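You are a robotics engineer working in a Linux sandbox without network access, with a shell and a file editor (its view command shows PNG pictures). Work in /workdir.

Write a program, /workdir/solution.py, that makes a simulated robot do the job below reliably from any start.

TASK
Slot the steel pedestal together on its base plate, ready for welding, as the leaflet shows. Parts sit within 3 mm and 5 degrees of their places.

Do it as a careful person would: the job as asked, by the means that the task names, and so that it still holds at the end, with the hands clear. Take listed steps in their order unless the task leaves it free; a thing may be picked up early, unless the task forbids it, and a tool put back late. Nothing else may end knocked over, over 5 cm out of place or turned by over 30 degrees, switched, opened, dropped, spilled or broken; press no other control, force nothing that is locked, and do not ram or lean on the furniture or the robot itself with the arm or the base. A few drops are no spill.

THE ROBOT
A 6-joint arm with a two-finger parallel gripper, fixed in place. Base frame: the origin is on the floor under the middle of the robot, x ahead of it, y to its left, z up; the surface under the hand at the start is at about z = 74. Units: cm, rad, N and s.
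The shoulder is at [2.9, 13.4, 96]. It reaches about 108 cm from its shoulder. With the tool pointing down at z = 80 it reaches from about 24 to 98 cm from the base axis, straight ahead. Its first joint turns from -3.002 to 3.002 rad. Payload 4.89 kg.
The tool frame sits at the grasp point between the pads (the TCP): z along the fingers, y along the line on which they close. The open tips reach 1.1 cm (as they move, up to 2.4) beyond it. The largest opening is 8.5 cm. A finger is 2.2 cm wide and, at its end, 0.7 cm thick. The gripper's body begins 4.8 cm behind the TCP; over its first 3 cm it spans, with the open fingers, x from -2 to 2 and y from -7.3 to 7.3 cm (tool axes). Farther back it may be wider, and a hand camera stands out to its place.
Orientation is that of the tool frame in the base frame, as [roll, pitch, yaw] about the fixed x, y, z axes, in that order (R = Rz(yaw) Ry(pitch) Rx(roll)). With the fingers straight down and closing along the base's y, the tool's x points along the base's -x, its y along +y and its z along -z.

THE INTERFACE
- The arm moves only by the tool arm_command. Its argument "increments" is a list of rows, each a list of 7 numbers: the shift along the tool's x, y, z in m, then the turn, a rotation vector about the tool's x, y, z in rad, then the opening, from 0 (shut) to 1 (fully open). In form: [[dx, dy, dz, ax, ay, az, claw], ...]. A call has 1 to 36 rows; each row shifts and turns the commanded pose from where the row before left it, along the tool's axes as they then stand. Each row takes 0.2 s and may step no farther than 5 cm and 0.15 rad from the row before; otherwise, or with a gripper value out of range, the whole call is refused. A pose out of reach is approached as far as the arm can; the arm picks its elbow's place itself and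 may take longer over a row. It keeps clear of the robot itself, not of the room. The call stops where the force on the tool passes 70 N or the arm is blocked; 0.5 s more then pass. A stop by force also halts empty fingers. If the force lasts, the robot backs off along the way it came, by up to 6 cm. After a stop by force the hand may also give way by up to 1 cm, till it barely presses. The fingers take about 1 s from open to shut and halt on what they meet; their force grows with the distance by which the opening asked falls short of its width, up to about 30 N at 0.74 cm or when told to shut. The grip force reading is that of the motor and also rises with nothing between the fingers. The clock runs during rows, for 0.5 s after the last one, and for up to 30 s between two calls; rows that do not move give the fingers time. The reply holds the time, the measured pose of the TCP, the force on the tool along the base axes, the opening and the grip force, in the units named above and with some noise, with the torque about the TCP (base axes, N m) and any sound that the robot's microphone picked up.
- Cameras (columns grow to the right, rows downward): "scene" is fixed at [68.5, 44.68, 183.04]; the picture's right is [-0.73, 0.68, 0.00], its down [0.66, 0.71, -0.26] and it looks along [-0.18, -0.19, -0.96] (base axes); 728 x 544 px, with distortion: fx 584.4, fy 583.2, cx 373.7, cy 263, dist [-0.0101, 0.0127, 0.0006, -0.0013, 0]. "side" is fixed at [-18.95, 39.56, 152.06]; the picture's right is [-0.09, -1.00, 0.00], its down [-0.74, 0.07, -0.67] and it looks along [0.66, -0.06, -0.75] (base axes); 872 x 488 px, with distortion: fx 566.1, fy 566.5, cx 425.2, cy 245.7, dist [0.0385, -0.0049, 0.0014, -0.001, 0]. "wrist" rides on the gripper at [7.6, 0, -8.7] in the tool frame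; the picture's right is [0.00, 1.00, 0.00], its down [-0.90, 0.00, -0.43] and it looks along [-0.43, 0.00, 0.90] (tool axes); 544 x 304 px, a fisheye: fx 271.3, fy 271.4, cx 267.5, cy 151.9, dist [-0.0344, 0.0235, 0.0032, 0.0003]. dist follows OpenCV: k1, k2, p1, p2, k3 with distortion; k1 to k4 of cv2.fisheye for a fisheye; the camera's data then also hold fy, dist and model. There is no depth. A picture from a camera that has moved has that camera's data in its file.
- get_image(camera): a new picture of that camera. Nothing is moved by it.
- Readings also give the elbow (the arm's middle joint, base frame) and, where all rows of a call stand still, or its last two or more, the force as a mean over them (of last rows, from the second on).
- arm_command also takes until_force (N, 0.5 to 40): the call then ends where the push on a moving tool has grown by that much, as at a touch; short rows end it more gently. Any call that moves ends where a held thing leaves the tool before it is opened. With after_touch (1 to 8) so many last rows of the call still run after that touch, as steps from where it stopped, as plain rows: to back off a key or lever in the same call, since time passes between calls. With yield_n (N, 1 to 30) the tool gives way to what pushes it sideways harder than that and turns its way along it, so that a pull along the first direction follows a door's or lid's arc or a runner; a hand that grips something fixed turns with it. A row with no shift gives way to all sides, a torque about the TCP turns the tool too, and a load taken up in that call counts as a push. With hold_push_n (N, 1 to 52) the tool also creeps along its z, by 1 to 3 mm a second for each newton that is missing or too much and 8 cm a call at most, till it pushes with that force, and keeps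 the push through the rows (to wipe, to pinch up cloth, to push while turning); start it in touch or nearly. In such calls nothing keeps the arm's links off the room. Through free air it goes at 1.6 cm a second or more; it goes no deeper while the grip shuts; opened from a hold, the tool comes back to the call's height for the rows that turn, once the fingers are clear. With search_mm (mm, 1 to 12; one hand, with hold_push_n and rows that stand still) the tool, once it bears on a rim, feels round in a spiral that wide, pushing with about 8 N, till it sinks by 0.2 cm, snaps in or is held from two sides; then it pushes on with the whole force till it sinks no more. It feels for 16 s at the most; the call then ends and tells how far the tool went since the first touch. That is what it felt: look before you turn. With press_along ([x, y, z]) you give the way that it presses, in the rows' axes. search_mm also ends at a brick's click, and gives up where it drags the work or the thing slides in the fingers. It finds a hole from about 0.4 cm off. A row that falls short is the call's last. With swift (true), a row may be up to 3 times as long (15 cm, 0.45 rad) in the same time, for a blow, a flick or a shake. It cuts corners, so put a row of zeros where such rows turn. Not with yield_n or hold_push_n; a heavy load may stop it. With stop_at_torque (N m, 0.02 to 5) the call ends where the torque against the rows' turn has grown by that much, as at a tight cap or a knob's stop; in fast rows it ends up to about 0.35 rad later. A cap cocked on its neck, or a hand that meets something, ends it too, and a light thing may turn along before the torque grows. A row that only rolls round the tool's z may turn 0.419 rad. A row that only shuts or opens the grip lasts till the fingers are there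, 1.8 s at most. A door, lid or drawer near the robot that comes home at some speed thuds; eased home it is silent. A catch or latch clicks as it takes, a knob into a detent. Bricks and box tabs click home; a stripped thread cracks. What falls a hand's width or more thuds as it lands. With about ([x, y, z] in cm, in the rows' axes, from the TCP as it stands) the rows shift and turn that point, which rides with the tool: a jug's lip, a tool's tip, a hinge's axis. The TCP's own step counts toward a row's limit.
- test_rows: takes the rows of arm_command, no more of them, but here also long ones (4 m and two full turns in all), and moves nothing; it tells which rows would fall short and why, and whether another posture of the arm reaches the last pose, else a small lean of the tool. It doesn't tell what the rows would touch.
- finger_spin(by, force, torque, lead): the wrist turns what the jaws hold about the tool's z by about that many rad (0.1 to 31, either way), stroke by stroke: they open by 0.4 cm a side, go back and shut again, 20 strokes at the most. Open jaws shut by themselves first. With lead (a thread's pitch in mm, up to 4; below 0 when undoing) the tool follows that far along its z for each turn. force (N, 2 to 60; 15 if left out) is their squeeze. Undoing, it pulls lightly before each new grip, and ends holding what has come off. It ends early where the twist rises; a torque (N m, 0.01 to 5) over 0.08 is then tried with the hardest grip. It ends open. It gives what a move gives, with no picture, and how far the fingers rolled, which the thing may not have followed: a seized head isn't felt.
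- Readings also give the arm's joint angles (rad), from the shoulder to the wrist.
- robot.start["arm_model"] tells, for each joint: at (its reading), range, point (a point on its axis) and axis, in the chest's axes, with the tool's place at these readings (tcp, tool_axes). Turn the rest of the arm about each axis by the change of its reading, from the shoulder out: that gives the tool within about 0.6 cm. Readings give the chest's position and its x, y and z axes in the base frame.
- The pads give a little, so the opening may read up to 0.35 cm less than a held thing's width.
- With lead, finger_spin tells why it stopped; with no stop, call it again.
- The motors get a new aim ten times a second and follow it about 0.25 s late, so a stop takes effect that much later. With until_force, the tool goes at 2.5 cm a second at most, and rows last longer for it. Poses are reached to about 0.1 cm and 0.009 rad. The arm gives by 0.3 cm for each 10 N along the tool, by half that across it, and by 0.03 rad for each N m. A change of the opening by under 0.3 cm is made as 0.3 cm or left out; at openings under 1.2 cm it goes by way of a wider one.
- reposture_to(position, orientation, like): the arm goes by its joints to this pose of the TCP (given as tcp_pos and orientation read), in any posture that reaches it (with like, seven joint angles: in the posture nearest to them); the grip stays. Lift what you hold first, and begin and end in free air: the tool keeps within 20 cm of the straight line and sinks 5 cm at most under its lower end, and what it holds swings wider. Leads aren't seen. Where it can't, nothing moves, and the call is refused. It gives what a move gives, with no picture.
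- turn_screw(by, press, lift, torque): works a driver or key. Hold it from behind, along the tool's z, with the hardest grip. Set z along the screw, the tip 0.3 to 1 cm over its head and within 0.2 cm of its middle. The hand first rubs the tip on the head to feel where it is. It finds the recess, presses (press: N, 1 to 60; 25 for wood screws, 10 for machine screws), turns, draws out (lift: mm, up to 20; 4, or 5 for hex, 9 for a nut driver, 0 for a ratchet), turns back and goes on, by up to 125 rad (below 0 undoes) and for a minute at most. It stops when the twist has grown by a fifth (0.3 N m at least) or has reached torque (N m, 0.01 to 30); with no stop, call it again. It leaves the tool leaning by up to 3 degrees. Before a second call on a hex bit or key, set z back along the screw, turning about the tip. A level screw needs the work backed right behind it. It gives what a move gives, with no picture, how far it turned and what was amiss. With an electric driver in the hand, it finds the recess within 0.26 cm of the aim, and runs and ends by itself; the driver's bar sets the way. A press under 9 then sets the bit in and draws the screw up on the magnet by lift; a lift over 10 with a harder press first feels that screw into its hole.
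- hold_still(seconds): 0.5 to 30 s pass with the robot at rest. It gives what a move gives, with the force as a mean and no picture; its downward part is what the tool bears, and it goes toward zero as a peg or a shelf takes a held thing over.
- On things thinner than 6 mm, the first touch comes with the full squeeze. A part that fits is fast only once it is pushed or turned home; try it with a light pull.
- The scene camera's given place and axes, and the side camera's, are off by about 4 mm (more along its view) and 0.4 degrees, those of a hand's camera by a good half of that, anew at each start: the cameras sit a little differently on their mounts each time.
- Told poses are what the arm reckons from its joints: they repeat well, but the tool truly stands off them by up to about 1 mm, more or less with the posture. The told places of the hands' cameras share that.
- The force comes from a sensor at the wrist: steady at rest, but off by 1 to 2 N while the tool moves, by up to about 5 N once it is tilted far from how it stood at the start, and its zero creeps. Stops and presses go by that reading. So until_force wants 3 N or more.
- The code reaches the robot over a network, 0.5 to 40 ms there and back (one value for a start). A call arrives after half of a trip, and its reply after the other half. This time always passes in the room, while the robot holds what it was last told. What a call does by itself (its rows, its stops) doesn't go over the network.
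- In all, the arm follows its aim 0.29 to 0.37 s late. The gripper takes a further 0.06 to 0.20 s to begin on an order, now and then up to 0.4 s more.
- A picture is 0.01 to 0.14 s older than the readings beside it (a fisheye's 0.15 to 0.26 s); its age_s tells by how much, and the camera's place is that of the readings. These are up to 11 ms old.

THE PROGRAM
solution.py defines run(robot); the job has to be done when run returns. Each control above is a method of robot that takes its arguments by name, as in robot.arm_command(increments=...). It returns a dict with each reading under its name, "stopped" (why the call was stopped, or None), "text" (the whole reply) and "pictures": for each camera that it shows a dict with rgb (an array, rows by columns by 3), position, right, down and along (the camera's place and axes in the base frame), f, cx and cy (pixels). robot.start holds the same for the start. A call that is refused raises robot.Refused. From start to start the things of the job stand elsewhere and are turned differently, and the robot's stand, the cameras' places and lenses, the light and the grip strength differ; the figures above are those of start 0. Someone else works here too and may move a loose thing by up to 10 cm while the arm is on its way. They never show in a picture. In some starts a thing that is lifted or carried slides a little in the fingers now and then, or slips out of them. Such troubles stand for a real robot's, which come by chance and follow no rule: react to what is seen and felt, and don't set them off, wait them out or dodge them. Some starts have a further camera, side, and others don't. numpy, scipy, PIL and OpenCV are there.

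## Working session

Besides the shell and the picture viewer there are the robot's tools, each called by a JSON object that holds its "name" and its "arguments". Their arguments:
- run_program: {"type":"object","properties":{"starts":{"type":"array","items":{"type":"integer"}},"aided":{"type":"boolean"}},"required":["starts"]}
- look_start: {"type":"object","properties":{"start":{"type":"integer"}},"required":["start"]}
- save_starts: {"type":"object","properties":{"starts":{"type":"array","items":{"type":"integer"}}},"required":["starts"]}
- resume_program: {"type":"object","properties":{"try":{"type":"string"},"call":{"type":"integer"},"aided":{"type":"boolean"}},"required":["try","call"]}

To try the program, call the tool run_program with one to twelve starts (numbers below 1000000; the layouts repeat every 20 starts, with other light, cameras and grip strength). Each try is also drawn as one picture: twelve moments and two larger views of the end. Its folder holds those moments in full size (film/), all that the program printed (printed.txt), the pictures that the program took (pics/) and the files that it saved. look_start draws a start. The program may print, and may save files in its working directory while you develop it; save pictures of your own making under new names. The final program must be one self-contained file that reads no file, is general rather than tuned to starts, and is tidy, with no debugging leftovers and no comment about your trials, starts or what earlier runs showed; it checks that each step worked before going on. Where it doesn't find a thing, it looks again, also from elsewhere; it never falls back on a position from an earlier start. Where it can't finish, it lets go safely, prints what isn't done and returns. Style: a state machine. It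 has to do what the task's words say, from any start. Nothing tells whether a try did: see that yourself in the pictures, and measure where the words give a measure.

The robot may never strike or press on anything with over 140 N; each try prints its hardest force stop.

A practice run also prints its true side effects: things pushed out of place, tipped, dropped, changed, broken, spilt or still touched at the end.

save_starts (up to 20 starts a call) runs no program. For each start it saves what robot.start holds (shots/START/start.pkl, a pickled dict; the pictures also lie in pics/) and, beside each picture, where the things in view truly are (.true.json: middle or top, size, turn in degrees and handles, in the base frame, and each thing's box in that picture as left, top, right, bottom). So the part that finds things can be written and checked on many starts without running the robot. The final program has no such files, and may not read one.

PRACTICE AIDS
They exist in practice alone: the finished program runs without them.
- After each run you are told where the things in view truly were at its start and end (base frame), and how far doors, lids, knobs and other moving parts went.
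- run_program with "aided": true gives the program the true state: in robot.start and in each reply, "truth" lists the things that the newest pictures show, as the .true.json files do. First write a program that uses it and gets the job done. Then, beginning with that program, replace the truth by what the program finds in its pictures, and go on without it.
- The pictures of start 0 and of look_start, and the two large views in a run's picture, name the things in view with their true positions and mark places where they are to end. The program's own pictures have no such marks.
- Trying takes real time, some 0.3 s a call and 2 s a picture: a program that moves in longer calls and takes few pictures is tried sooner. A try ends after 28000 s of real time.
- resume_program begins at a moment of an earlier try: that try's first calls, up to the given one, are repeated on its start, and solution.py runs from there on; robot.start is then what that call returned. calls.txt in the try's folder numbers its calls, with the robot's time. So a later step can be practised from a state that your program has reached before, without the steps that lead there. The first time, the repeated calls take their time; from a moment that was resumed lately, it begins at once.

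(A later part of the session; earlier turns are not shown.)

```bash
cd /workdir; cat src/p6_job.py
```

```text
# ---------------------------------------------------------------- the job

PROBES = 24
LOW_LEVEL = 0.7
STRETCHES = [(x, y, LOW_LEVEL) for x in (-40, -20, 2, 24, 46) for y in (-13, 5, 21)]
PERCHES = [(0, 0, 6.2), (0, 0, 3.5), (-28, 0, 6.4), (24.5, 2, 5.4), (29.5, -11, 2.9)]    # on top of other parts


@dataclass(eq=False)
class Lead:
    """A place to look at: for a part of one kind, or with no kind for whatever is missing."""
    promise: float
    place: np.ndarray
    kind: Kind = None
    side: float = 0.0


class Job:
    """The state machine: each state does one step, checks it and gives the next state."""

    def __init__(self, robot):
        self.arm = Arm(robot)
        self.world = Planner(self.arm)
        self.overview = [self.arm.picture(data) for data in robot.start["pictures"].values()]
        self.leads = []
        self.given_up = []
        self.part = self.plan = self.held = self.lead = self.just_found = None
        self.calibrated = False
        self.tries = Counter()

    def run(self):
        state = self.survey
        while state:
            try:
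                state = state()
            except (Trouble, ValueError) as trouble:    # the latter comes from a fit without a solution
                print("trouble:", trouble)
                state = None if state == self.finish else self.recover
        for name, number in Counter(seat.kind.name for seat in self.world.empty).items():
            print(f"not done: {number} x {name} not seen in place")

    def count(self, what):
        """How often this has been tried before."""
        self.tries[what] += 1
        return self.tries[what] - 1

    # ---- helpers

    def travel(self, goal, least=0.0):
        self.arm.move(*self.world.route(goal, least, self.part, self.held), still=2)

    def view(self, place, sides, distance):
        """Pictures of a place from those of these sides that the arm can get to."""
        self.arm.opening, pictures = FULL_OPENING, []
        for side in sides:
            hand = self.world.viewpoint(place, side, distance)
            if hand is not None:
                self.travel(hand)
                pictures.append(self.arm.look())
        return pictures

    def holding(self):
        return abs(self.arm.width - self.plan.grip.width) < 0.3

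    def check_hold(self):
        if not self.holding():
            raise Trouble("the part is not between the fingers")

    def missing(self, kind):
        return sum(seat.kind is kind for seat in self.world.empty) > sum(part.kind is kind for part in self.world.loose)

    def begin_search(self, near, stretches):
        """Lists the stretches to look over, the nearest first and each from three sides."""
        self.leads = [lead for lead in self.leads if lead.kind]
        self.leads += [Lead(promise - norm(np.subtract(place, near)) / 300, np.array(place), None, side)
                       for place in stretches for promise, side in ((0.65, 0), (0.45, -0.8), (0.3, 0.8))]

    def look_for(self, kind, *places):
        """Starts a search for a part of that kind, with these places first."""
        self.begin_search(places[0], STRETCHES + PERCHES)
        self.leads += [Lead(1.0, np.array(place), kind) for place in places]

    def lose(self, *places):
        """Forgets where the present part is, so that it is looked for."""
        self.world.loose.remove(self.part)
        self.look_for(self.part.kind, *places)
        self.part = self.held = None

    def find(self, kind, place):
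        """Looks closely at a place from three sides; gives a new part of that kind that lies there, or None."""
        world = self.world
        pictures = self.view(place + (0, 0, kind.resting(UPRIGHT)[2, 3] / 3), (-0.9, 0, 0.9), 23)

        def likeliest(place):
            seats = [seat for seat in world.empty if seat.kind is kind and norm((seat.middle - place)[:2]) < 5]
            fits = identify(pictures, kind, place, world.clutter(place[2]), seats)
            fits = [(part, share) for part, share in fits if world.is_new(part)]
            return max(fits, key=lambda fit: fit[1] - world.oddness(fit[0]), default=[None])[0]

        part = len(pictures) > 1 and likeliest(place)
        if part and norm((part.middle - place)[:2]) > 3:
            part = likeliest(np.array([*part.middle[:2], place[2]])) or part
        if not part:
            return None
        part = part.levelled()
        gap = world.support(part) - part.bottom
        if abs(gap) < 0.3 and abs(part.pose[2, 2] - np.cos(part.rest)) < 1e-6:
            part = part.moved(z=gap)
        return measure(pictures, part, ON_THE_LEVEL)[0]

    def check(self, seat, picture):
        """Sees whether a part is in its seat; if it is not seen there, it is looked for."""
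        world = self.world
        if not confirm(picture, seat):
            world.seated.remove(seat)
            world.empty = sorted(world.empty + [seat], key=lambda seat: ORDER.index(seat.kind))
            self.look_for(seat.kind, seat.foot)

    def follow_base(self, picture):
        """Measures the base plate, which lies loose, past the hand and the parts; tells whether it was seen."""
        arm, world = self.arm, self.world
        parts = world.loose + world.seated + [Part(self.part.kind, arm.pose @ self.held)]
        hidden = picture.covered(hand_boxes(arm.pose, arm.width) + [part.box for part in parts])

        def fit(base):
            top = shifted(base, z=BASE_TOP)
            outline = BASE_OUTLINE[picture.sample(hidden, carried(top, [BASE_OUTLINE[:, :3]]), 1)[0] == 0]
            numbers, share = fit_edges(lambda numbers: [(picture, placed(top @ pose_of(*numbers), outline))],
                                       np.zeros(4), (0.5, 0.5, 0, 0.05), dull_steel, (5, 3, 2, 1.5))
            return base @ pose_of(*numbers), share

        base, share = fit(world.base)
        if share < 0.75:
            centred = shifted(world.base, *-world.base[:3, 3])
            rim = placed(shifted(centred, z=BASE_TOP), BASE_RIM)
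            shifts = match_outline(picture, not_bench, rim, world.base[:3, 3], 11, np.pi)
            base, share = max((fit(shift @ centred) for _, shift in shifts), key=lambda fit: fit[1], default=(base, 0))
        seat = carried(inv(world.base), self.plan.goal.middle)
        if share >= 0.75 and norm(carried(base, seat) - self.plan.goal.middle) > 0.08:
            world.move_base(base)
        return share >= 0.75

    def overlook_base(self):
        """Measures the base plate from where all of it shows; tells whether it had moved."""
        before = self.plan.goal.middle
        self.travel(hand_at(0, -3, 20, QUARTER))
        return self.follow_base(self.arm.look()) and norm(self.plan.goal.middle - before) > 0.1

    def touch_down(self, hand, bottom):
        """Goes across to a pose and feels down from there; gives the height of the touch, or None."""
        arm = self.arm
        free = arm.force
        arm.move(at_height(arm.aim, hand[2, 3]), hand, step=0.8, still=1)
        if norm((arm.force - free)[:2]) < 3:
            arm.settle(hand)
        self.check_hold()
        touched = arm.feel(at_height(arm.aim, bottom), 5, step=0.2)
        self.check_hold()
        return arm.pose[2, 3] if touched else None

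    def feel_home(self, hand, beside, depth):
        """Touches the rim beside the opening, then tries the likeliest places till the part sinks below it."""
        arm, bottom = self.arm, hand[2, 3] - 0.6
        rim = self.touch_down(at_height(beside, arm.aim[2, 3]), bottom + depth)
        if rim is None:
            return False
        span = np.linspace(-0.45, 0.45, 31)
        offsets, top = grid(span, span, 0).reshape(-1, 3), rim + 0.4
        odds = prior = np.exp(-norm(offsets, axis=1) / 0.12)
        for probe in range(PROBES):
            height = self.touch_down(at_height(shifted(hand, *offsets[odds.argmax()]), top), bottom)
            if height is None:
                break
            caught = rim - depth + 0.2 < height < rim - 0.08
            if caught:
                arm.feel(at_height(arm.aim, bottom), 14, step=0.2)
                height = arm.pose[2, 3]
            if height < rim - depth + 0.2:
                return True
            gaps = norm(offsets[:, :2] - (arm.pose - hand)[:2, 3], axis=1)
            odds = odds * np.interp(gaps, (0.04, 0.09, 0.17, 0.3), (0.05, 1, 1, 0.3) if caught else (0.03, 0.2, 1, 1))
            top = max(rim + 0.4, height + depth + 0.3)
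            if height > rim + 0.25 or probe % 5 == 2:    # the rim tells whether the part has slid in the fingers
                before, rim = rim, self.touch_down(at_height(beside, top), bottom + depth) or rim
                odds = prior if abs(rim - before) > 0.15 else odds
        return False

    # ---- states

    def survey(self):
        """Finds the fixture and the leaflet; looks from further places while it doesn't."""
        arm, attempt = self.arm, self.count("survey")
        if attempt > 4:
            return self.finish
        arm.move(at_height(arm.aim, HIGH))
        if attempt:
            bearing = (0.7, 0.0, 1.4, -0.7)[attempt - 1]
            lookout = pose_of(yaw=bearing) @ hand_at(45, 0, BENCH_HEIGHT + HIGH + 5, 0)
            arm.move(*arm.turning(arm.aim, inv(arm.frame) @ lookout, [0.33, 0.67, 1]), still=2)
            self.overview += [arm.look(camera) for camera in ("wrist", *arm.fixed_cameras)]
        fixture, score = find_fixture([picture.posed(pose_of(z=-BENCH_HEIGHT) @ arm.frame @ picture.pose)
                                       for picture in self.overview])
        if score < 0.6:
            return self.survey
        self.rebase(inv(arm.frame) @ pose_of(z=BENCH_HEIGHT) @ fixture)
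        arm.move(*arm.turning(arm.aim, hand_at(0, -8, HIGH, QUARTER, 0.2), [0.33, 0.67, 1]), still=2)
        self.overview += [arm.look(camera) for camera in ("wrist", *arm.fixed_cameras)]
        self.world.leaflet, score = find_leaflet(self.overview)
        return self.calibrate if score > 0.15 else self.survey

    def rebase(self, change):
        self.arm.rebase(change)
        self.overview = [picture.posed(inv(change) @ picture.pose) for picture in self.overview]
        if self.world.leaflet is not None:
            self.world.leaflet = inv(change) @ self.world.leaflet

    def calibrate(self):
        """Measures the base plate and how the wrist camera sits, from several sides and a touch."""
        arm, middle = self.arm, (0, 0, BASE_TOP)
        arm.mount, arm.opening = np.eye(4), FULL_OPENING
        pictures = []

        def take(heading, distance, aside=0.0):
            self.travel(shifted(looking_at(middle, np.radians(heading), distance), x=aside))
            pictures.append(arm.look())

        def views(numbers, outline=BASE_OUTLINE):
            plate_edges = placed(pose_of(*numbers[:4]), outline)
            return [(picture.posed(picture.pose @ pose_of(*numbers[4:])), plate_edges) for picture in pictures]

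        take(90, 28)
        numbers, spread = [*middle] + [0] * 7, [3, 3, 0.3, 0.1] + [0] * 6
        numbers, _ = fit_edges(lambda numbers: views(numbers, BASE_RIM), numbers, spread, not_bench, (24, 12, 6))
        numbers, share = fit_edges(views, numbers, spread, dull_steel, (5, 3, 2))
        if share < 0.5:
            return self.survey
        middle = (*numbers[:2], BASE_TOP)
        for side in ((0, 25), (0, 19), (90, 21, -13), (90, 21, 13), (170, 25), (170, 19), (90, 18)):
            take(*side)
        arm.find_bias()
        arm.grip(0)
        reach = finger_reach(0)
        tips_down = hand_at(*middle[:2], BASE_TOP + reach, QUARTER)
        arm.move(shifted(tips_down, z=1.5))
        if not arm.feel(shifted(tips_down, z=-1.5), 4, step=0.1):
            return self.survey
        numbers[2] = arm.pose[2, 3] - reach
        arm.move(shifted(arm.aim, z=3))
        spread = [3, 3, 0, 0.1, 1, 1, 1, 0.02, 0.02, 0.02]
        numbers, share = fit_edges(views, numbers, spread, dull_steel, (8, 5, 3, 2, 1.5))
        if share < 0.6:
            return self.survey
        arm.mount = pose_of(*numbers[4:])
        self.rebase(pose_of(*numbers[:4]) @ pose_of(z=-BASE_TOP))
        self.calibrated = True
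        self.begin_search((*RACKS[1][:2], 0), STRETCHES)
        return self.choose

    def choose(self):
        """Looks for what is missing; then takes the next part in the leaflet's order."""
        world = self.world
        kinds = [seat.kind for seat in world.empty if seat.kind not in self.given_up]
        if not kinds:
            return self.review if self.count("review") < 1 else self.finish
        wanted = [kind for kind in kinds if self.missing(kind)]
        self.leads = [lead for lead in self.leads if lead.kind in wanted or wanted and not lead.kind]
        if self.leads:
            self.lead = max(self.leads, key=lambda lead: lead.promise)
            self.leads.remove(self.lead)
            return self.examine if self.lead.kind else self.scan
        kind = kinds[0]
        if self.count(kind) < 8 + 4 * len(kind.seats):
            self.part, self.plan = world.next_move(kind)
            if self.plan:
                return self.approach
        self.given_up.append(kind)
        return self.choose if ORDER.index(kind) > ORDER.index(TOP_PLATE) else self.finish

    def scan(self):
        """Looks over a stretch of the bench and notes what resembles a missing part."""
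        place = self.lead.place
        for picture, kind in product(self.view(place, [self.lead.side], 29), filter(self.missing, ORDER)):
            noted = []
            poses = map(kind.resting, kind.rests)
            for score, part in sightings(picture, kind, poses, place, 13, self.world.clutter(place[2])):
                spot = np.array([*part.middle[:2], place[2]])
                if score > 0.33 and on_bench(spot, 1) and all(norm(spot - lead.place) > 2.5 for lead in noted):
                    noted.append(Lead(score, spot, kind))
            self.leads += noted[:4]
        return self.choose

    def examine(self):
        """Follows up a lead."""
        kind, place = self.lead.kind, self.lead.place
        self.leads = [lead for lead in self.leads if lead.kind is not kind or norm(lead.place - place) > 1.2]
        part = self.just_found = self.find(kind, place)
        seat = part and next((seat for seat in self.world.empty if seat.kind is kind and part.sits_at(seat, 0.3)), None)
        if seat:
            self.world.empty.remove(seat)
            self.world.seated.append(seat)
        elif part:
            self.world.loose.insert(0, part)
        return self.choose

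    def approach(self):
        """Comes to the part and measures it afresh, since it may have been moved."""
        arm, part, grip = self.arm, self.part, self.plan.grip
        hand = part.pose @ grip.hand
        step, arm.opening, hand = {"grasp": (self.grasp, grip.opening, hand),
                                   "scoop": (self.scoop, SCOOP_OPENING, scoop_poses(part, grip)[0]),
                                   "shove": (self.shove, 0, hand), "drag": (self.shove, 0, hand)}[self.plan.means]
        trusted, self.just_found = part is self.just_found, None
        self.travel(hand @ pose_of(z=-APPROACH), TRAVEL)
        found = confirm(arm.look(), part)
        if not found and not trusted:
            self.lose(part.foot)
            return self.choose
        if found and part.rest == UPRIGHT:
            part.pose = found.pose
        return step

    def shove(self):
        """Sets the fingertips down behind the part, or on it, and takes it along into the open."""
        arm, part, goal = self.arm, self.part, self.plan.goal
        hand, shift = part.pose @ self.plan.grip.hand, goal.middle - part.middle
        arm.move(hand @ pose_of(z=-1.5), step=1.0)
        if not arm.feel(shifted(hand, z=-0.4), 4, step=0.15):
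            arm.settle(shifted(hand, z=0.15), height=0.05)
        elif arm.pose[2, 3] < hand[2, 3] + 0.6:
            arm.send([shifted(arm.aim, z=-0.15 if self.plan.means == "drag" else 0.1)], 1.0, still=1)
        else:
            raise Trouble("the fingers met something")
        self.world.tried.append(hand)
        arm.feel(shifted(arm.aim, *shift * (1 + 2 * SHOVE_GAP / norm(shift))), 6, step=0.4)
        self.lose(goal.foot, part.foot)
        arm.move(shifted(arm.aim, *-0.5 * shift / norm(shift)) @ pose_of(z=-4), step=1.0)
        return self.choose

    def scoop(self):
        """Pinches a flat plate's overhanging top edge and swings the plate upright."""
        arm, part, grip = self.arm, self.part, self.plan.grip
        under, lifted = scoop_poses(part, grip)
        arm.move(under @ pose_of(z=-2), step=0.8, still=1)
        arm.settle(under @ pose_of(z=-2), height=0.05)
        arm.feel(under, 5, step=0.3)
        if norm((arm.pose - under)[:3, 3]) > 0.5:
            raise Trouble("the finger did not get under the plate")
        arm.grip(0)
        arm.move(shifted(lifted, z=0.2), step=0.3, still=1)
        arm.grip(0)
        self.check_hold()
        held = inv(lifted) @ raised(part, SCOOP_SLOPE)
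        swing = [shifted(raised(part, angle) @ inv(held), z=0.6) for angle in np.linspace(SCOOP_SLOPE, QUARTER, 12)]
        arm.move(*swing, still=1)
        if not arm.feel(shifted(arm.aim, z=-2), 4, step=0.15):
            raise Trouble("the plate did not come to stand")
        part.pose = raised(part, QUARTER)
        arm.grip(grip.width + RELEASE_GAP)
        return self.grasp

    def grasp(self):
        """Goes in along the fingers, closes them and lifts the part clear."""
        arm, grip = self.arm, self.plan.grip
        hand = self.part.pose @ grip.hand
        start = hand @ pose_of(z=(inv(hand) @ arm.pose)[2, 3] + 0.3)
        arm.move(start, still=1)
        arm.settle(start)
        growth = finger_reach(grip.width) - finger_reach(arm.opening)
        if grip.shallow:
            arm.move(hand @ pose_of(z=-0.8), step=0.6)
        touched = arm.feel(hand @ pose_of(z=(growth + 0.3) * grip.shallow), 5, step=0.1 if grip.shallow else 0.5)
        if (inv(hand) @ arm.pose)[2, 3] < -0.5:
            raise Trouble("the fingers met something")
        if touched or grip.shallow:
            clear = arm.pose @ pose_of(z=-growth - 0.07)
            arm.move(clear, still=1)
            arm.settle(clear, height=0.05)
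        arm.grip(0)
        self.check_hold()
        x, _, z = (inv(arm.pose) @ hand)[:3, 3]
        self.held = pose_of(x, 0, z) @ inv(grip.hand)
        arm.move(shifted(arm.aim, *self.world.way_out(self.part)), step=0.5)
        return self.carry

    def carry(self):
        """Takes the part to just over its goal."""
        arm, world, goal = self.arm, self.world, self.plan.goal
        self.check_hold()
        if goal not in world.empty:
            self.travel(shifted(goal.pose @ inv(self.held), z=3.2))
            return self.set_down
        entry = 5.1 if goal.kind is END_PLATE else goal.kind.depth
        self.travel(shifted(goal.pose @ inv(self.held), z=entry + 3.2))
        before, picture = goal.middle, arm.look()
        if not self.follow_base(picture) and self.count(self.plan) < 1:
            self.overlook_base()
            return self.carry
        if norm(goal.middle - before) > 1:
            return self.carry
        if goal.kind is TOP_PLATE:
            found, share = measure([picture], Part(TOP_PLATE, arm.pose @ self.held), (0.3, 0.3, 0.3, 0.01, 0.05, 0.05))
            if share > 0.6:
                self.held = inv(arm.pose) @ found.pose
        return self.insert

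    def insert(self):
        """Feels the part home; if it won't go in, sees whether the base plate has moved."""
        arm, seat = self.arm, self.plan.goal
        hand, hover = seat.pose @ inv(self.held), arm.aim[2, 3]
        outward, (along, across) = (seat.pose - self.world.base)[:3, 3] * (1, 1, 0), seat.pose[:3, :2].T
        aside = outward / norm(outward) if seat.kind in RINGS else along + across * np.copysign(1, across @ outward)
        if self.feel_home(hand, shifted(hand, *0.6 * aside), seat.kind.depth):
            return self.release
        arm.move(at_height(arm.aim, hover + 2), step=0.8)
        return self.carry if self.overlook_base() and self.count(self.plan) < 3 else self.put_aside

    def put_aside(self):
        """Finds a place to put the held part down, so that it can be gripped anew."""
        part = Part(self.part.kind, self.arm.pose @ self.held)
        self.plan = self.world.pair(part, [(0, self.plan.grip)], self.world.spots(self.part, part.rest), self.part)
        return self.carry if self.plan else self.finish

    def set_down(self):
        self.arm.feel(shifted(self.plan.goal.pose @ inv(self.held), z=-0.8), 4, step=0.15)
        return self.release

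    def release(self):
        arm, world, goal = self.arm, self.world, self.plan.goal
        arm.grip(self.plan.grip.width + RELEASE_GAP)
        if goal in world.empty:
            world.loose.remove(self.part)
            world.empty.remove(goal)
            world.seated.append(goal)
            self.part = self.held = None
        else:
            self.lose(goal.foot)
        arm.move(arm.aim @ pose_of(z=-4), step=1.0)
        return self.inspect if goal in world.seated else self.choose

    def inspect(self):
        """Checks that the part has stayed in its seat."""
        self.arm.move(shifted(self.arm.aim, z=4), still=2)
        self.check(self.plan.goal, self.arm.look())
        return self.choose

    def review(self):
        """Checks once more the parts that a knock could have unseated."""
        for seat in [seat for seat in self.world.seated if seat.kind in (LUG, *RINGS)]:
            for picture in self.view(seat.middle, [0], 20):
                self.check(seat, picture)
        return self.choose

    def recover(self):
        """Gets clear after a trouble. A part that is still held goes on; any other is looked for anew."""
        arm = self.arm
        if self.count("recover") > 25:
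            return self.finish
        if self.held is not None and self.holding():
            arm.move(shifted(arm.aim, z=6), step=1.0)
            return self.carry if self.count(self.part) < 2 else self.put_aside
        if self.part in self.world.loose:
            if self.held is None:
                self.world.tried.append(self.part.pose @ self.plan.grip.hand)
            self.lose((*arm.pose[:2, 3], LOW_LEVEL), self.part.foot)
        arm.grip(min(FULL_OPENING, max(arm.width + RELEASE_GAP, arm.opening)))
        arm.send([arm.aim @ pose_of(z=-4)], 1.0)
        arm.aim = arm.pose
        return self.choose if self.calibrated else self.survey

    def finish(self):
        """Puts down what is still held and takes the hand clear."""
        arm = self.arm
        if self.held is not None:
            arm.send([at_height(arm.aim, 2.5)], 0.3, until_force=4)
            arm.grip(min(FULL_OPENING, arm.width + RELEASE_GAP))
        arm.send([at_height(arm.aim, max(arm.aim[2, 3], 22))], 2.0)
        return None


def run(robot):
    Job(robot).run()
```

```bash
cd /workdir; cat src/p5_plan.py
```

```text
# ---------------------------------------------------------------- room for the hand

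LOAD_FLOOR, TRAVEL, HIGH = 3.2, 15.5, 36.0
ROOM, ELBOW_ROOM, RELEASE_GAP, SHOVE_GAP, APPROACH = 1.0, 7.0, 0.9, 0.3, 4.5
SCOOP_SLOPE, SCOOP_OPENING, SCOOP_DEPTH = np.radians(40), 1.9, 1.1
SPOTS = [(-28, -1.5, RACK_TOP), (-28, 4.5, RACK_TOP), (24.5, -0.5, RACK_TOP), (24.5, 4.5, RACK_TOP),
         (0, -14, 0), (29.5, -11, 2.4)]


def hand_spheres(*openings):
    """Balls (x, y, z, radius) in the tool frame that cover the hand at these openings."""
    side = []
    for opening in openings:
        half, tip = opening / 2, finger_reach(opening)
        side += ([(x, half + 0.35, tip - z, 0.35) for x in (-0.75, 0, 0.75) for z in (0.35, 0.9)]
                 + [(x, half + 0.6, tip - z, 0.6) for x in (-0.5, 0.5) for z in (1.6, 2.4, 3.2)]
                 + [(x, half + 1.9, tip - 5.3, 1.3) for x in (-0.7, 0.7)]
                 + [(0, y, z, 2.0) for y in (1.5, 4.1 + 0.28 * half) for z in (-6.3, -8.5)])
    body = ([(0, 0, z, 4.5) for z in (-10, -14, -18)]
            + [(0, 0, -24, 7.0), (8.2, 0, -10, 2.3), (5, 0, -12, 2.2), (-4.8, 0, -11.5, 3.0)])
    return np.array(side + [(x, -y, z, radius) for x, y, z, radius in side] + body)


def hand_boxes(hand, opening):
    """What the wrist camera sees of the hand: its links and its fingers."""
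    return [(hand @ pose_of(z=-5), np.array([2, 7.3, 3])), (hand, np.array([1.1, opening / 2 + 1.2, 2.4]))]


def part_spheres(kind, pose=np.eye(4)):
    """Balls that cover a part in that pose."""
    axes = [np.linspace(low + 0.2, high - 0.2, int((high - low) / 1.2 + 1.5)) for low, high in zip(kind.low, kind.high)]
    points = carried(pose, list(product(*axes)))
    return np.c_[points, np.full(len(points), 0.2)]


def clearance(poses, spheres, boxes):
    """For each pose, the least gap between the balls that ride on it and the boxes (pose, half sizes)."""
    centres = spheres[:, :3] @ poses[:, :3, :3].transpose(0, 2, 1) + poses[:, None, :3, 3]
    least = np.full(len(poses), np.inf)
    for pose, half in boxes:
        beyond = abs((centres - pose[:3, 3]) @ pose[:3, :3]) - half
        gaps = norm(np.maximum(beyond, 0), axis=-1) + np.minimum(beyond.max(-1), 0) - spheres[:, 3]
        least = np.minimum(least, gaps.min(-1))
    return least


def looking_at(point, heading, distance, lean=0.0):
    """The hand's pose that has the point in the middle of the wrist picture."""
    return hand_at(*point, heading, lean) @ pose_of(*(-WRIST_VIEW * distance - WRIST_CAMERA))


def raised(part, angle):
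    """The pose of a flat plate whose top edge has been raised by that angle, about its bottom edge."""
    hinge = pose_of(0, part.kind.low[1], part.kind.low[2])
    return part.pose @ hinge @ pose_of(roll=-angle) @ inv(hinge)


def scoop_poses(part, grip):
    """The hand with its fingers round a flat plate's top edge, and where it has lifted that edge."""
    pinch = shifted(grip.hand, z=-SCOOP_DEPTH - grip.tips[2, 3])
    under = pose_of(y=-0.2, roll=-SCOOP_SLOPE) @ pose_of(y=SCOOP_OPENING / 2 - 0.12)
    return part.pose @ under @ pinch, raised(part, SCOOP_SLOPE) @ pinch


def ledges(kind, shelves):
    """Flat poses on the shelves (boxes) in which a plate's top edge sticks out over their edge."""
    flat, poses = kind.resting(LYING), []
    flat = shifted(flat, y=-flat[1, 3] - (1.3 if kind is LUG else 1.5))
    for (shelf, half), quarter in product(shelves, range(4)):
        along, across = np.roll(half[:2], quarter)
        play = along - min(kind.high[0] + 0.5, 5.5)
        poses += [shelf @ pose_of(yaw=quarter * QUARTER) @ shifted(flat, offset, -across, half[2])
                  for offset in np.linspace(-play, play, 7) if play > 0]
    return poses


@dataclass(eq=False)
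class Plan:
    grip: Grip
    goal: Part
    means: str = "grasp"     # or "scoop", "shove", "drag"


class Planner:
    """Knows what stands where, and finds grips, places and ways that leave the hand room."""

    def __init__(self, arm):
        self.arm = arm
        self.leaflet = None
        self.base = np.eye(4)
        self.loose = [Part(kind, pose) for kind in ORDER for pose in kind.stores]
        self.empty = [Part(kind, pose) for kind in ORDER for pose in kind.seats]
        self.seated = []
        self.tried = []          # poses of the hand that are not worth taking again

    def move_base(self, base):
        for seat in self.empty + self.seated:
            seat.pose = base @ inv(self.base) @ seat.pose
        self.base = base

    def shelves(self):
        """The racks, and the top plate while it waits on its stand."""
        stand = Part(TOP_PLATE, TOP_PLATE.stores[0])
        return RACK_BOXES[:2] + [part.box for part in self.loose if part.kind is TOP_PLATE and part.sits_at(stand, 1)]

    def fixtures(self):
        return [BENCH_BOX, (self.base @ BASE_BOX[0], BASE_BOX[1]), *RACK_BOXES]

    def obstacles(self, but=None):
        parts = [box for part in self.loose + self.seated if part is not but for box in part.boxes]
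        return self.fixtures() + WALL_BOXES + leaflet_boxes(self.leaflet) + parts

    def known_above(self, level, but=None):
        return leaflet_boxes(self.leaflet) + [part.box for part in self.loose + self.seated
                                              if part is not but and part.middle[2] > level + 0.2]

    def clutter(self, level):
        """The boxes of the known things that would hide or mimic a part resting at that level."""
        racks = [box for rack in RACKS for box in rim_boxes(np.eye(4), *rack, RACK_TOP)]
        return self.known_above(level) + racks + rim_boxes(self.base, *BASE, BASE_TOP)

    def support(self, part):
        """The height of the bench, base plate or shelf under the part's middle."""
        tops = [pose[2, 3] + half[2] for pose, half in self.fixtures() + self.shelves()
                if (abs(carried(inv(pose), part.middle)[:2]) < half[:2]).all() and pose[2, 3] < part.bottom]
        return max(tops, default=0)

    def is_new(self, part):
        return all(norm(part.middle - other.middle) > (1 if other.kind is part.kind else 0.4)
                   for other in self.loose + self.seated)

    def oddness(self, part):
        """How much less a sighting counts for leaning, or for not resting on what is under it."""
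        upward, gap = abs(part.pose[2, :3]), abs(part.bottom - self.support(part))
        return 0.1 * (0.15 < upward[1] < 0.99) + 0.03 * (upward.max() < 0.99) + 0.05 * (gap > 0.3)

    def rate(self, hands, spheres, part=None):
        """How well these poses suit the hand; minus infinity for those that it can't take."""
        arm, merits = self.arm, np.full(len(hands), -np.inf)
        lean = np.arccos(np.clip(-hands[:, 2, 2], -1, 1))
        which = np.flatnonzero((lean < 1.0) & arm.reaches(hands) & arm.reaches(shifted(hands, z=8)))
        hands = shifted(hands[which], z=0.2)
        room = clearance(hands, spheres, self.obstacles(part))
        ease = np.minimum(room, 2 * clearance(hands, spheres, leaflet_boxes(self.leaflet)) - 2.8).clip(max=0.8)
        for tried in self.tried:
            ease -= np.exp(-norm((hands - tried)[:, :3, 3], axis=1)) * (1 + abs(hands[:, :3, 1] @ tried[:3, 1]))
        merits[which] = np.where(room > 0.12, ease - lean[which] - 0.1 * abs(arm.twist(hands)), -np.inf)
        return merits

    # ---- grips and goals

    def plan(self, part):
        """A grip and a goal for the part: its seat if it can be, else a rest that is nearer to that."""
        kind, others = part.kind, [other.box for other in self.loose if other is not part]
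        seats = [seat for seat in self.empty
                 if seat.kind is kind and clearance(seat.pose[None], part_spheres(kind), others)[0] > -0.1]
        picks, flat = self.picks(part, part), kind not in RINGS and part.rest == LYING and abs(part.pose[2, 1]) > 0.3
        plan = self.pair(part, picks, seats, part)
        if not plan and flat:
            edges = self.free(part, ledges(kind, self.shelves()), margin=1.0)
            plan = self.scoop(part, seats) or self.pair(part, picks, edges, part, scoopable=True)
        elif not plan and part.rest != UPRIGHT:
            plan = self.pair(part, picks, self.spots(part, part.rest - QUARTER), part)
        return plan or self.pair(part, picks, self.spots(part, part.rest), part) or self.shove(part)

    def next_move(self, kind):
        """A part of that kind and its plan; if all are hemmed in, a ring beside them and a plan that sets it aside."""
        parts = [part for part in self.loose if part.kind is kind]
        for part in parts:
            if plan := self.plan(part):
                return part, plan

        def gap(other):
            return clearance(other.pose[None], part_spheres(other.kind), [part.box for part in parts])[0]

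        for other in sorted(self.loose, key=gap):
            if other.kind in RINGS and other not in parts and gap(other) < ELBOW_ROOM:
                spots = [spot for spot in self.spots(other, other.rest) if gap(spot) > ELBOW_ROOM]
                if plan := self.pair(other, self.picks(other, other), spots, other):
                    return other, plan
        return None, None

    def scoop(self, part, seats):
        """A plan to raise a flat plate by its overhanging top edge and take it to one of the seats."""
        grip = part.pose[2, 2] ** 2 < 0.02 and self.scoop_grip(part)
        plan = grip and self.pair(Part(part.kind, raised(part, QUARTER)), [(0, grip)], seats, part)
        return plan and replace(plan, means="scoop")

    def picks(self, part, but):
        """The grips for which there is room on the part, each with its merit."""
        picks, turns = [], part.kind.turns
        for wide in part.kind.grips:
            for grip in (wide, replace(wide, tight=True, cost=wide.cost + 1)):
                merits = self.rate(part.pose @ turns @ grip.hand, hand_spheres(grip.opening, grip.width), but)
                if merits.max() > -np.inf:
                    picks.append((merits.max() - grip.cost, replace(grip, tips=turns[merits.argmax()] @ grip.tips)))
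                    break
        return picks

    def free(self, part, poses, margin):
        """The part in those of the poses where it would keep that far from all but what it rests on."""
        goals, spheres = [Part(part.kind, pose) for pose in poses], part_spheres(part.kind)
        return [goal for goal in goals
                if clearance(shifted(goal.pose[None], z=0.2), spheres, self.obstacles(part))[0] > 0.1
                and clearance(goal.pose[None], spheres, self.known_above(goal.bottom, part))[0] > margin]

    def spots(self, part, rest):
        """Places with room all round where the part could be put down that way."""
        poses = [pose_of(x, y, z, yaw) @ part.kind.resting(rest) for x, y, z in SPOTS
                 for yaw in np.radians((0, -45, 45, -90, 90) if rest == LYING else (0,))
                 if (z <= RACK_TOP or part.kind is TOP_PLATE) and np.hypot(*part.middle[:2] - (x, y)) > 2]
        return self.free(part, poses, margin=2.0)

    def shove(self, part):
        """A plan to push a hemmed-in part, or else to drag it by its top, to where it can be gripped."""
        points, shut = carried(part.pose, part.kind.edges[:, :3]), hand_spheres(0)
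        yaw, best = np.arctan2(part.pose[1, 0], part.pose[0, 0]), (-np.inf, None)
        for quarter, skew, distance in product(range(4), (0, -0.4, 0.4, 0.8), (3, 5, 8, 12)):
            track = pose_of(*part.middle[:2], 0, yaw + quarter * QUARTER + skew)
            shift, goal = distance * track[:3, 0], part.moved(*distance * track[:3, 0])
            way = np.array([shifted(part.pose, *share * shift + (0, 0, 0.3)) for share in np.linspace(0, 1, 9)])
            room = clearance(way, part_spheres(part.kind), self.obstacles(part))
            if room.min() < min(room[0], 0.2) - 0.05 or not on_bench(goal.middle, 6):
                continue
            local = carried(inv(track), points)
            local = local[abs(local[:, 1]) < 1.1]
            rear = local[local[:, 0] < local[:, 0].min() + 0.4].min(0)
            behind = [hand_at(rear[0] - SHOVE_GAP - 1.1, 0, rear[2], turn * QUARTER, lean)
                      for turn, lean in product(range(4), (0, -0.25, 0.25))]
            on_top = [hand_at(x, 0, local[:, 2].max(), turn * QUARTER / 2, lean) @ pose_of(-1.1 * np.sign(lean))
                      for x, turn, lean in product((-0.3, 0.6), range(8), (0, -0.3, 0.3, -0.6, 0.6))]
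            tips = track @ np.array(behind + on_top)
            hands = shifted(tips @ pose_of(z=-finger_reach(0)), z=0.3)
            merits = np.min([self.rate(shifted(hands, *share * shift), shut, part) for share in (0, 0.5, 1)], axis=0)
            merits -= np.repeat([0, 1.5, 2.5], [len(behind), len(on_top) // 2, len(on_top) // 2])
            if merits.max() > -np.inf:
                merit = merits.max() + max((merit for merit, _ in self.picks(goal, part)), default=-np.inf)
                merit -= distance / 20 + abs(skew) + abs(self.support(goal) - self.support(part)) / 2
                if merit > best[0]:
                    means = "shove" if merits.argmax() < len(behind) else "drag"
                    best = merit, Plan(Grip(inv(part.pose) @ tips[merits.argmax()], 0), goal, means)
        return best[1]

    def pair(self, part, picks, goals, but, scoopable=False):
        """The best plan that takes the part with one of the picks (merit, grip) to one of the goals."""
        if not goals:
            return None
        turns, options = part.kind.turns, []
        poses = np.array([goal.pose @ turns for goal in goals]).reshape(-1, 4, 4)
        ways = norm(poses[:, :3, 3] - part.pose[:3, 3], axis=1)
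        for merit, grip in picks:
            hands = poses @ grip.hand
            roll = abs(self.arm.twist(hands) - self.arm.twist(part.pose @ grip.hand))
            merits = self.rate(hands, hand_spheres(grip.width + RELEASE_GAP, grip.width), but)
            merits += merit - ways / 200 - 0.15 * roll
            for goal, row in zip(goals, merits.reshape(len(goals), -1)):
                if row.max() > -np.inf:
                    options.append((row.max(), grip, goal, goal.pose @ turns[row.argmax()]))
        for _, grip, goal, pose in sorted(options, key=lambda option: -option[0]):
            if scoopable and not self.scoop_grip(goal, but):
                continue
            if self.arm.can_visit(part.pose @ grip.hand, pose @ grip.hand):
                goal.pose = pose
                return Plan(grip, goal)
        return None

    def scoop_grip(self, part, but=None):
        """The pinch with which a finger gets under the top edge of this flat plate, or None."""
        for turn in part.kind.turns:
            grip = replace(part.kind.grips[0], tips=turn @ part.kind.grips[0].tips)
            under, lifted = scoop_poses(part, grip)
            hands = np.array([under @ pose_of(z=-4), under, lifted, raised(part, QUARTER) @ grip.hand])
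            merits = self.rate(hands, hand_spheres(SCOOP_OPENING), but or part)
            if merits.min() > -np.inf and self.arm.can_visit(*hands):
                return grip
        return None

    # ---- views and ways

    def viewpoint(self, point, side, distance):
        """A free pose from which the wrist camera looks at the point, as nearly as wished.

        The side is an angle from the robot's side, or from the back where the pedestal would hide the point.
        """
        hidden = self.seated and abs(point[0]) < 9.5 and 2 < point[1] < 9 and point[2] < 3
        heading = side - QUARTER if hidden else side + QUARTER
        options = list(product((0, -0.3, 0.3, -0.7, 0.7), (0, 0.25, 0.5, 0.75), (0, 4, 9, 15)))
        hands = np.array([looking_at(point, heading + turn, distance + back, lean) for turn, lean, back in options])
        spheres = hand_spheres(FULL_OPENING)
        spheres[:, 3] += 1.5
        merits = self.rate(hands, spheres) - [abs(turn) + back / 12 for turn, _, back in options]
        return hands[merits.argmax()] if merits.max() > -np.inf else None

    def way_out(self, part):
        """The first shift of a part that is picked up: upward, and out from under the seated top plate."""
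        spheres, roofs = part_spheres(part.kind), [seat.box for seat in self.seated if seat.kind is TOP_PLATE]

        def room(shift):
            return clearance(np.array([shifted(part.pose, *shift[:2], z) for z in range(2, 7)]), spheres, roofs).min()

        shifts = [(0, 0, 2), (0, -1.5, 1), (0, 1.5, 1), (-1.5, 0, 1), (1.5, 0, 1)]
        return max(shifts, key=lambda shift: min(room(shift), ROOM))

    def route(self, goal, least, part=None, held=None):
        """Poses that lead up, across and down to a goal. A load is kept low and is led round the pedestal."""
        arm, start = self.arm, self.arm.aim
        spheres, boxes = hand_spheres(arm.opening), self.obstacles(part if held is not None else None)
        if held is not None:
            spheres = np.vstack([spheres, part_spheres(part.kind, held)])
            boxes.append(block(0, 0, 400, 400, LOAD_FLOOR))
        samples = arm.turning(start, goal, np.linspace(0, 1, 9))
        angle = sum(norm(turn_between(a, b)) for a, b in zip(samples, samples[1:]))

        def lack(poses):
            return np.maximum(ROOM - clearance(poses, spheres, boxes), 0.6 * ROOM * ~arm.reaches(poses))

        def over(pose):
            heights = pose[2, 3] + np.arange(0, 20, 0.5)
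            costs = 50 * lack(np.array([at_height(pose, z) for z in heights])) + abs(heights - least)
            return heights[costs.argmin()]

        def along(corners, step):
            """Poses along a line of corners (x, y, z, share of the turn)."""
            points = []
            for a, b in zip(corners, corners[1:]):
                count = int(np.ceil(max(norm((b - a)[:3]) / step, (b - a)[3] * angle / 0.13)))
                points += list(np.linspace(a, b, count + 1)[1:])
            points = np.array(points or corners[-1:])
            poses = arm.turning(start, goal, points[:, 3])
            poses[:, :3, 3] = points[:, :3]
            return poses

        def length(corners):
            return norm(np.diff(corners[:, :3], axis=0), axis=1) @ (corners[1:, 2] + corners[:-1, 2]) ** 2

        (x0, y0, z0), (x1, y1, z1) = start[:3, 3], goal[:3, 3]
        near = max(0.0, 1 - 11 / (np.hypot(x1 - x0, y1 - y0) + 1e-6))
        ways = [[], [(x0 + near * (x1 - x0), y0 + near * (y1 - y0), near)]]
        for lane in (-12, 2, 12):
            ways += [[(x0, lane, 0)], [(x1, lane, 1)], [(x0, lane, 0), (x1, lane, 1)]]
        first, last, routes = over(start), over(goal), []
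        for level, way in product(min(first, last) + np.arange(0, 20, 2.0), ways):
            corners = [(x0, y0, z, 0) for z in (z0, first, max(first, level))] + [(x, y, level, s) for x, y, s in way]
            x, y, z, share = corners[-1]
            corners += [(x, y, max(last, z), share)] + [(x1, y1, z, 1) for z in (max(last, level), last, z1)]
            routes.append(np.array(corners))
        best = (ROOM, None)
        for route in sorted(routes, key=length):
            best = min(best, (lack(along(route[1:-1], 1.5)).max(), route), key=lambda option: option[0])
            if best[0] == 0:
                break
        if best[1] is None:
            raise Trouble("there is no free way")
        return along(best[1], 3.0)
```

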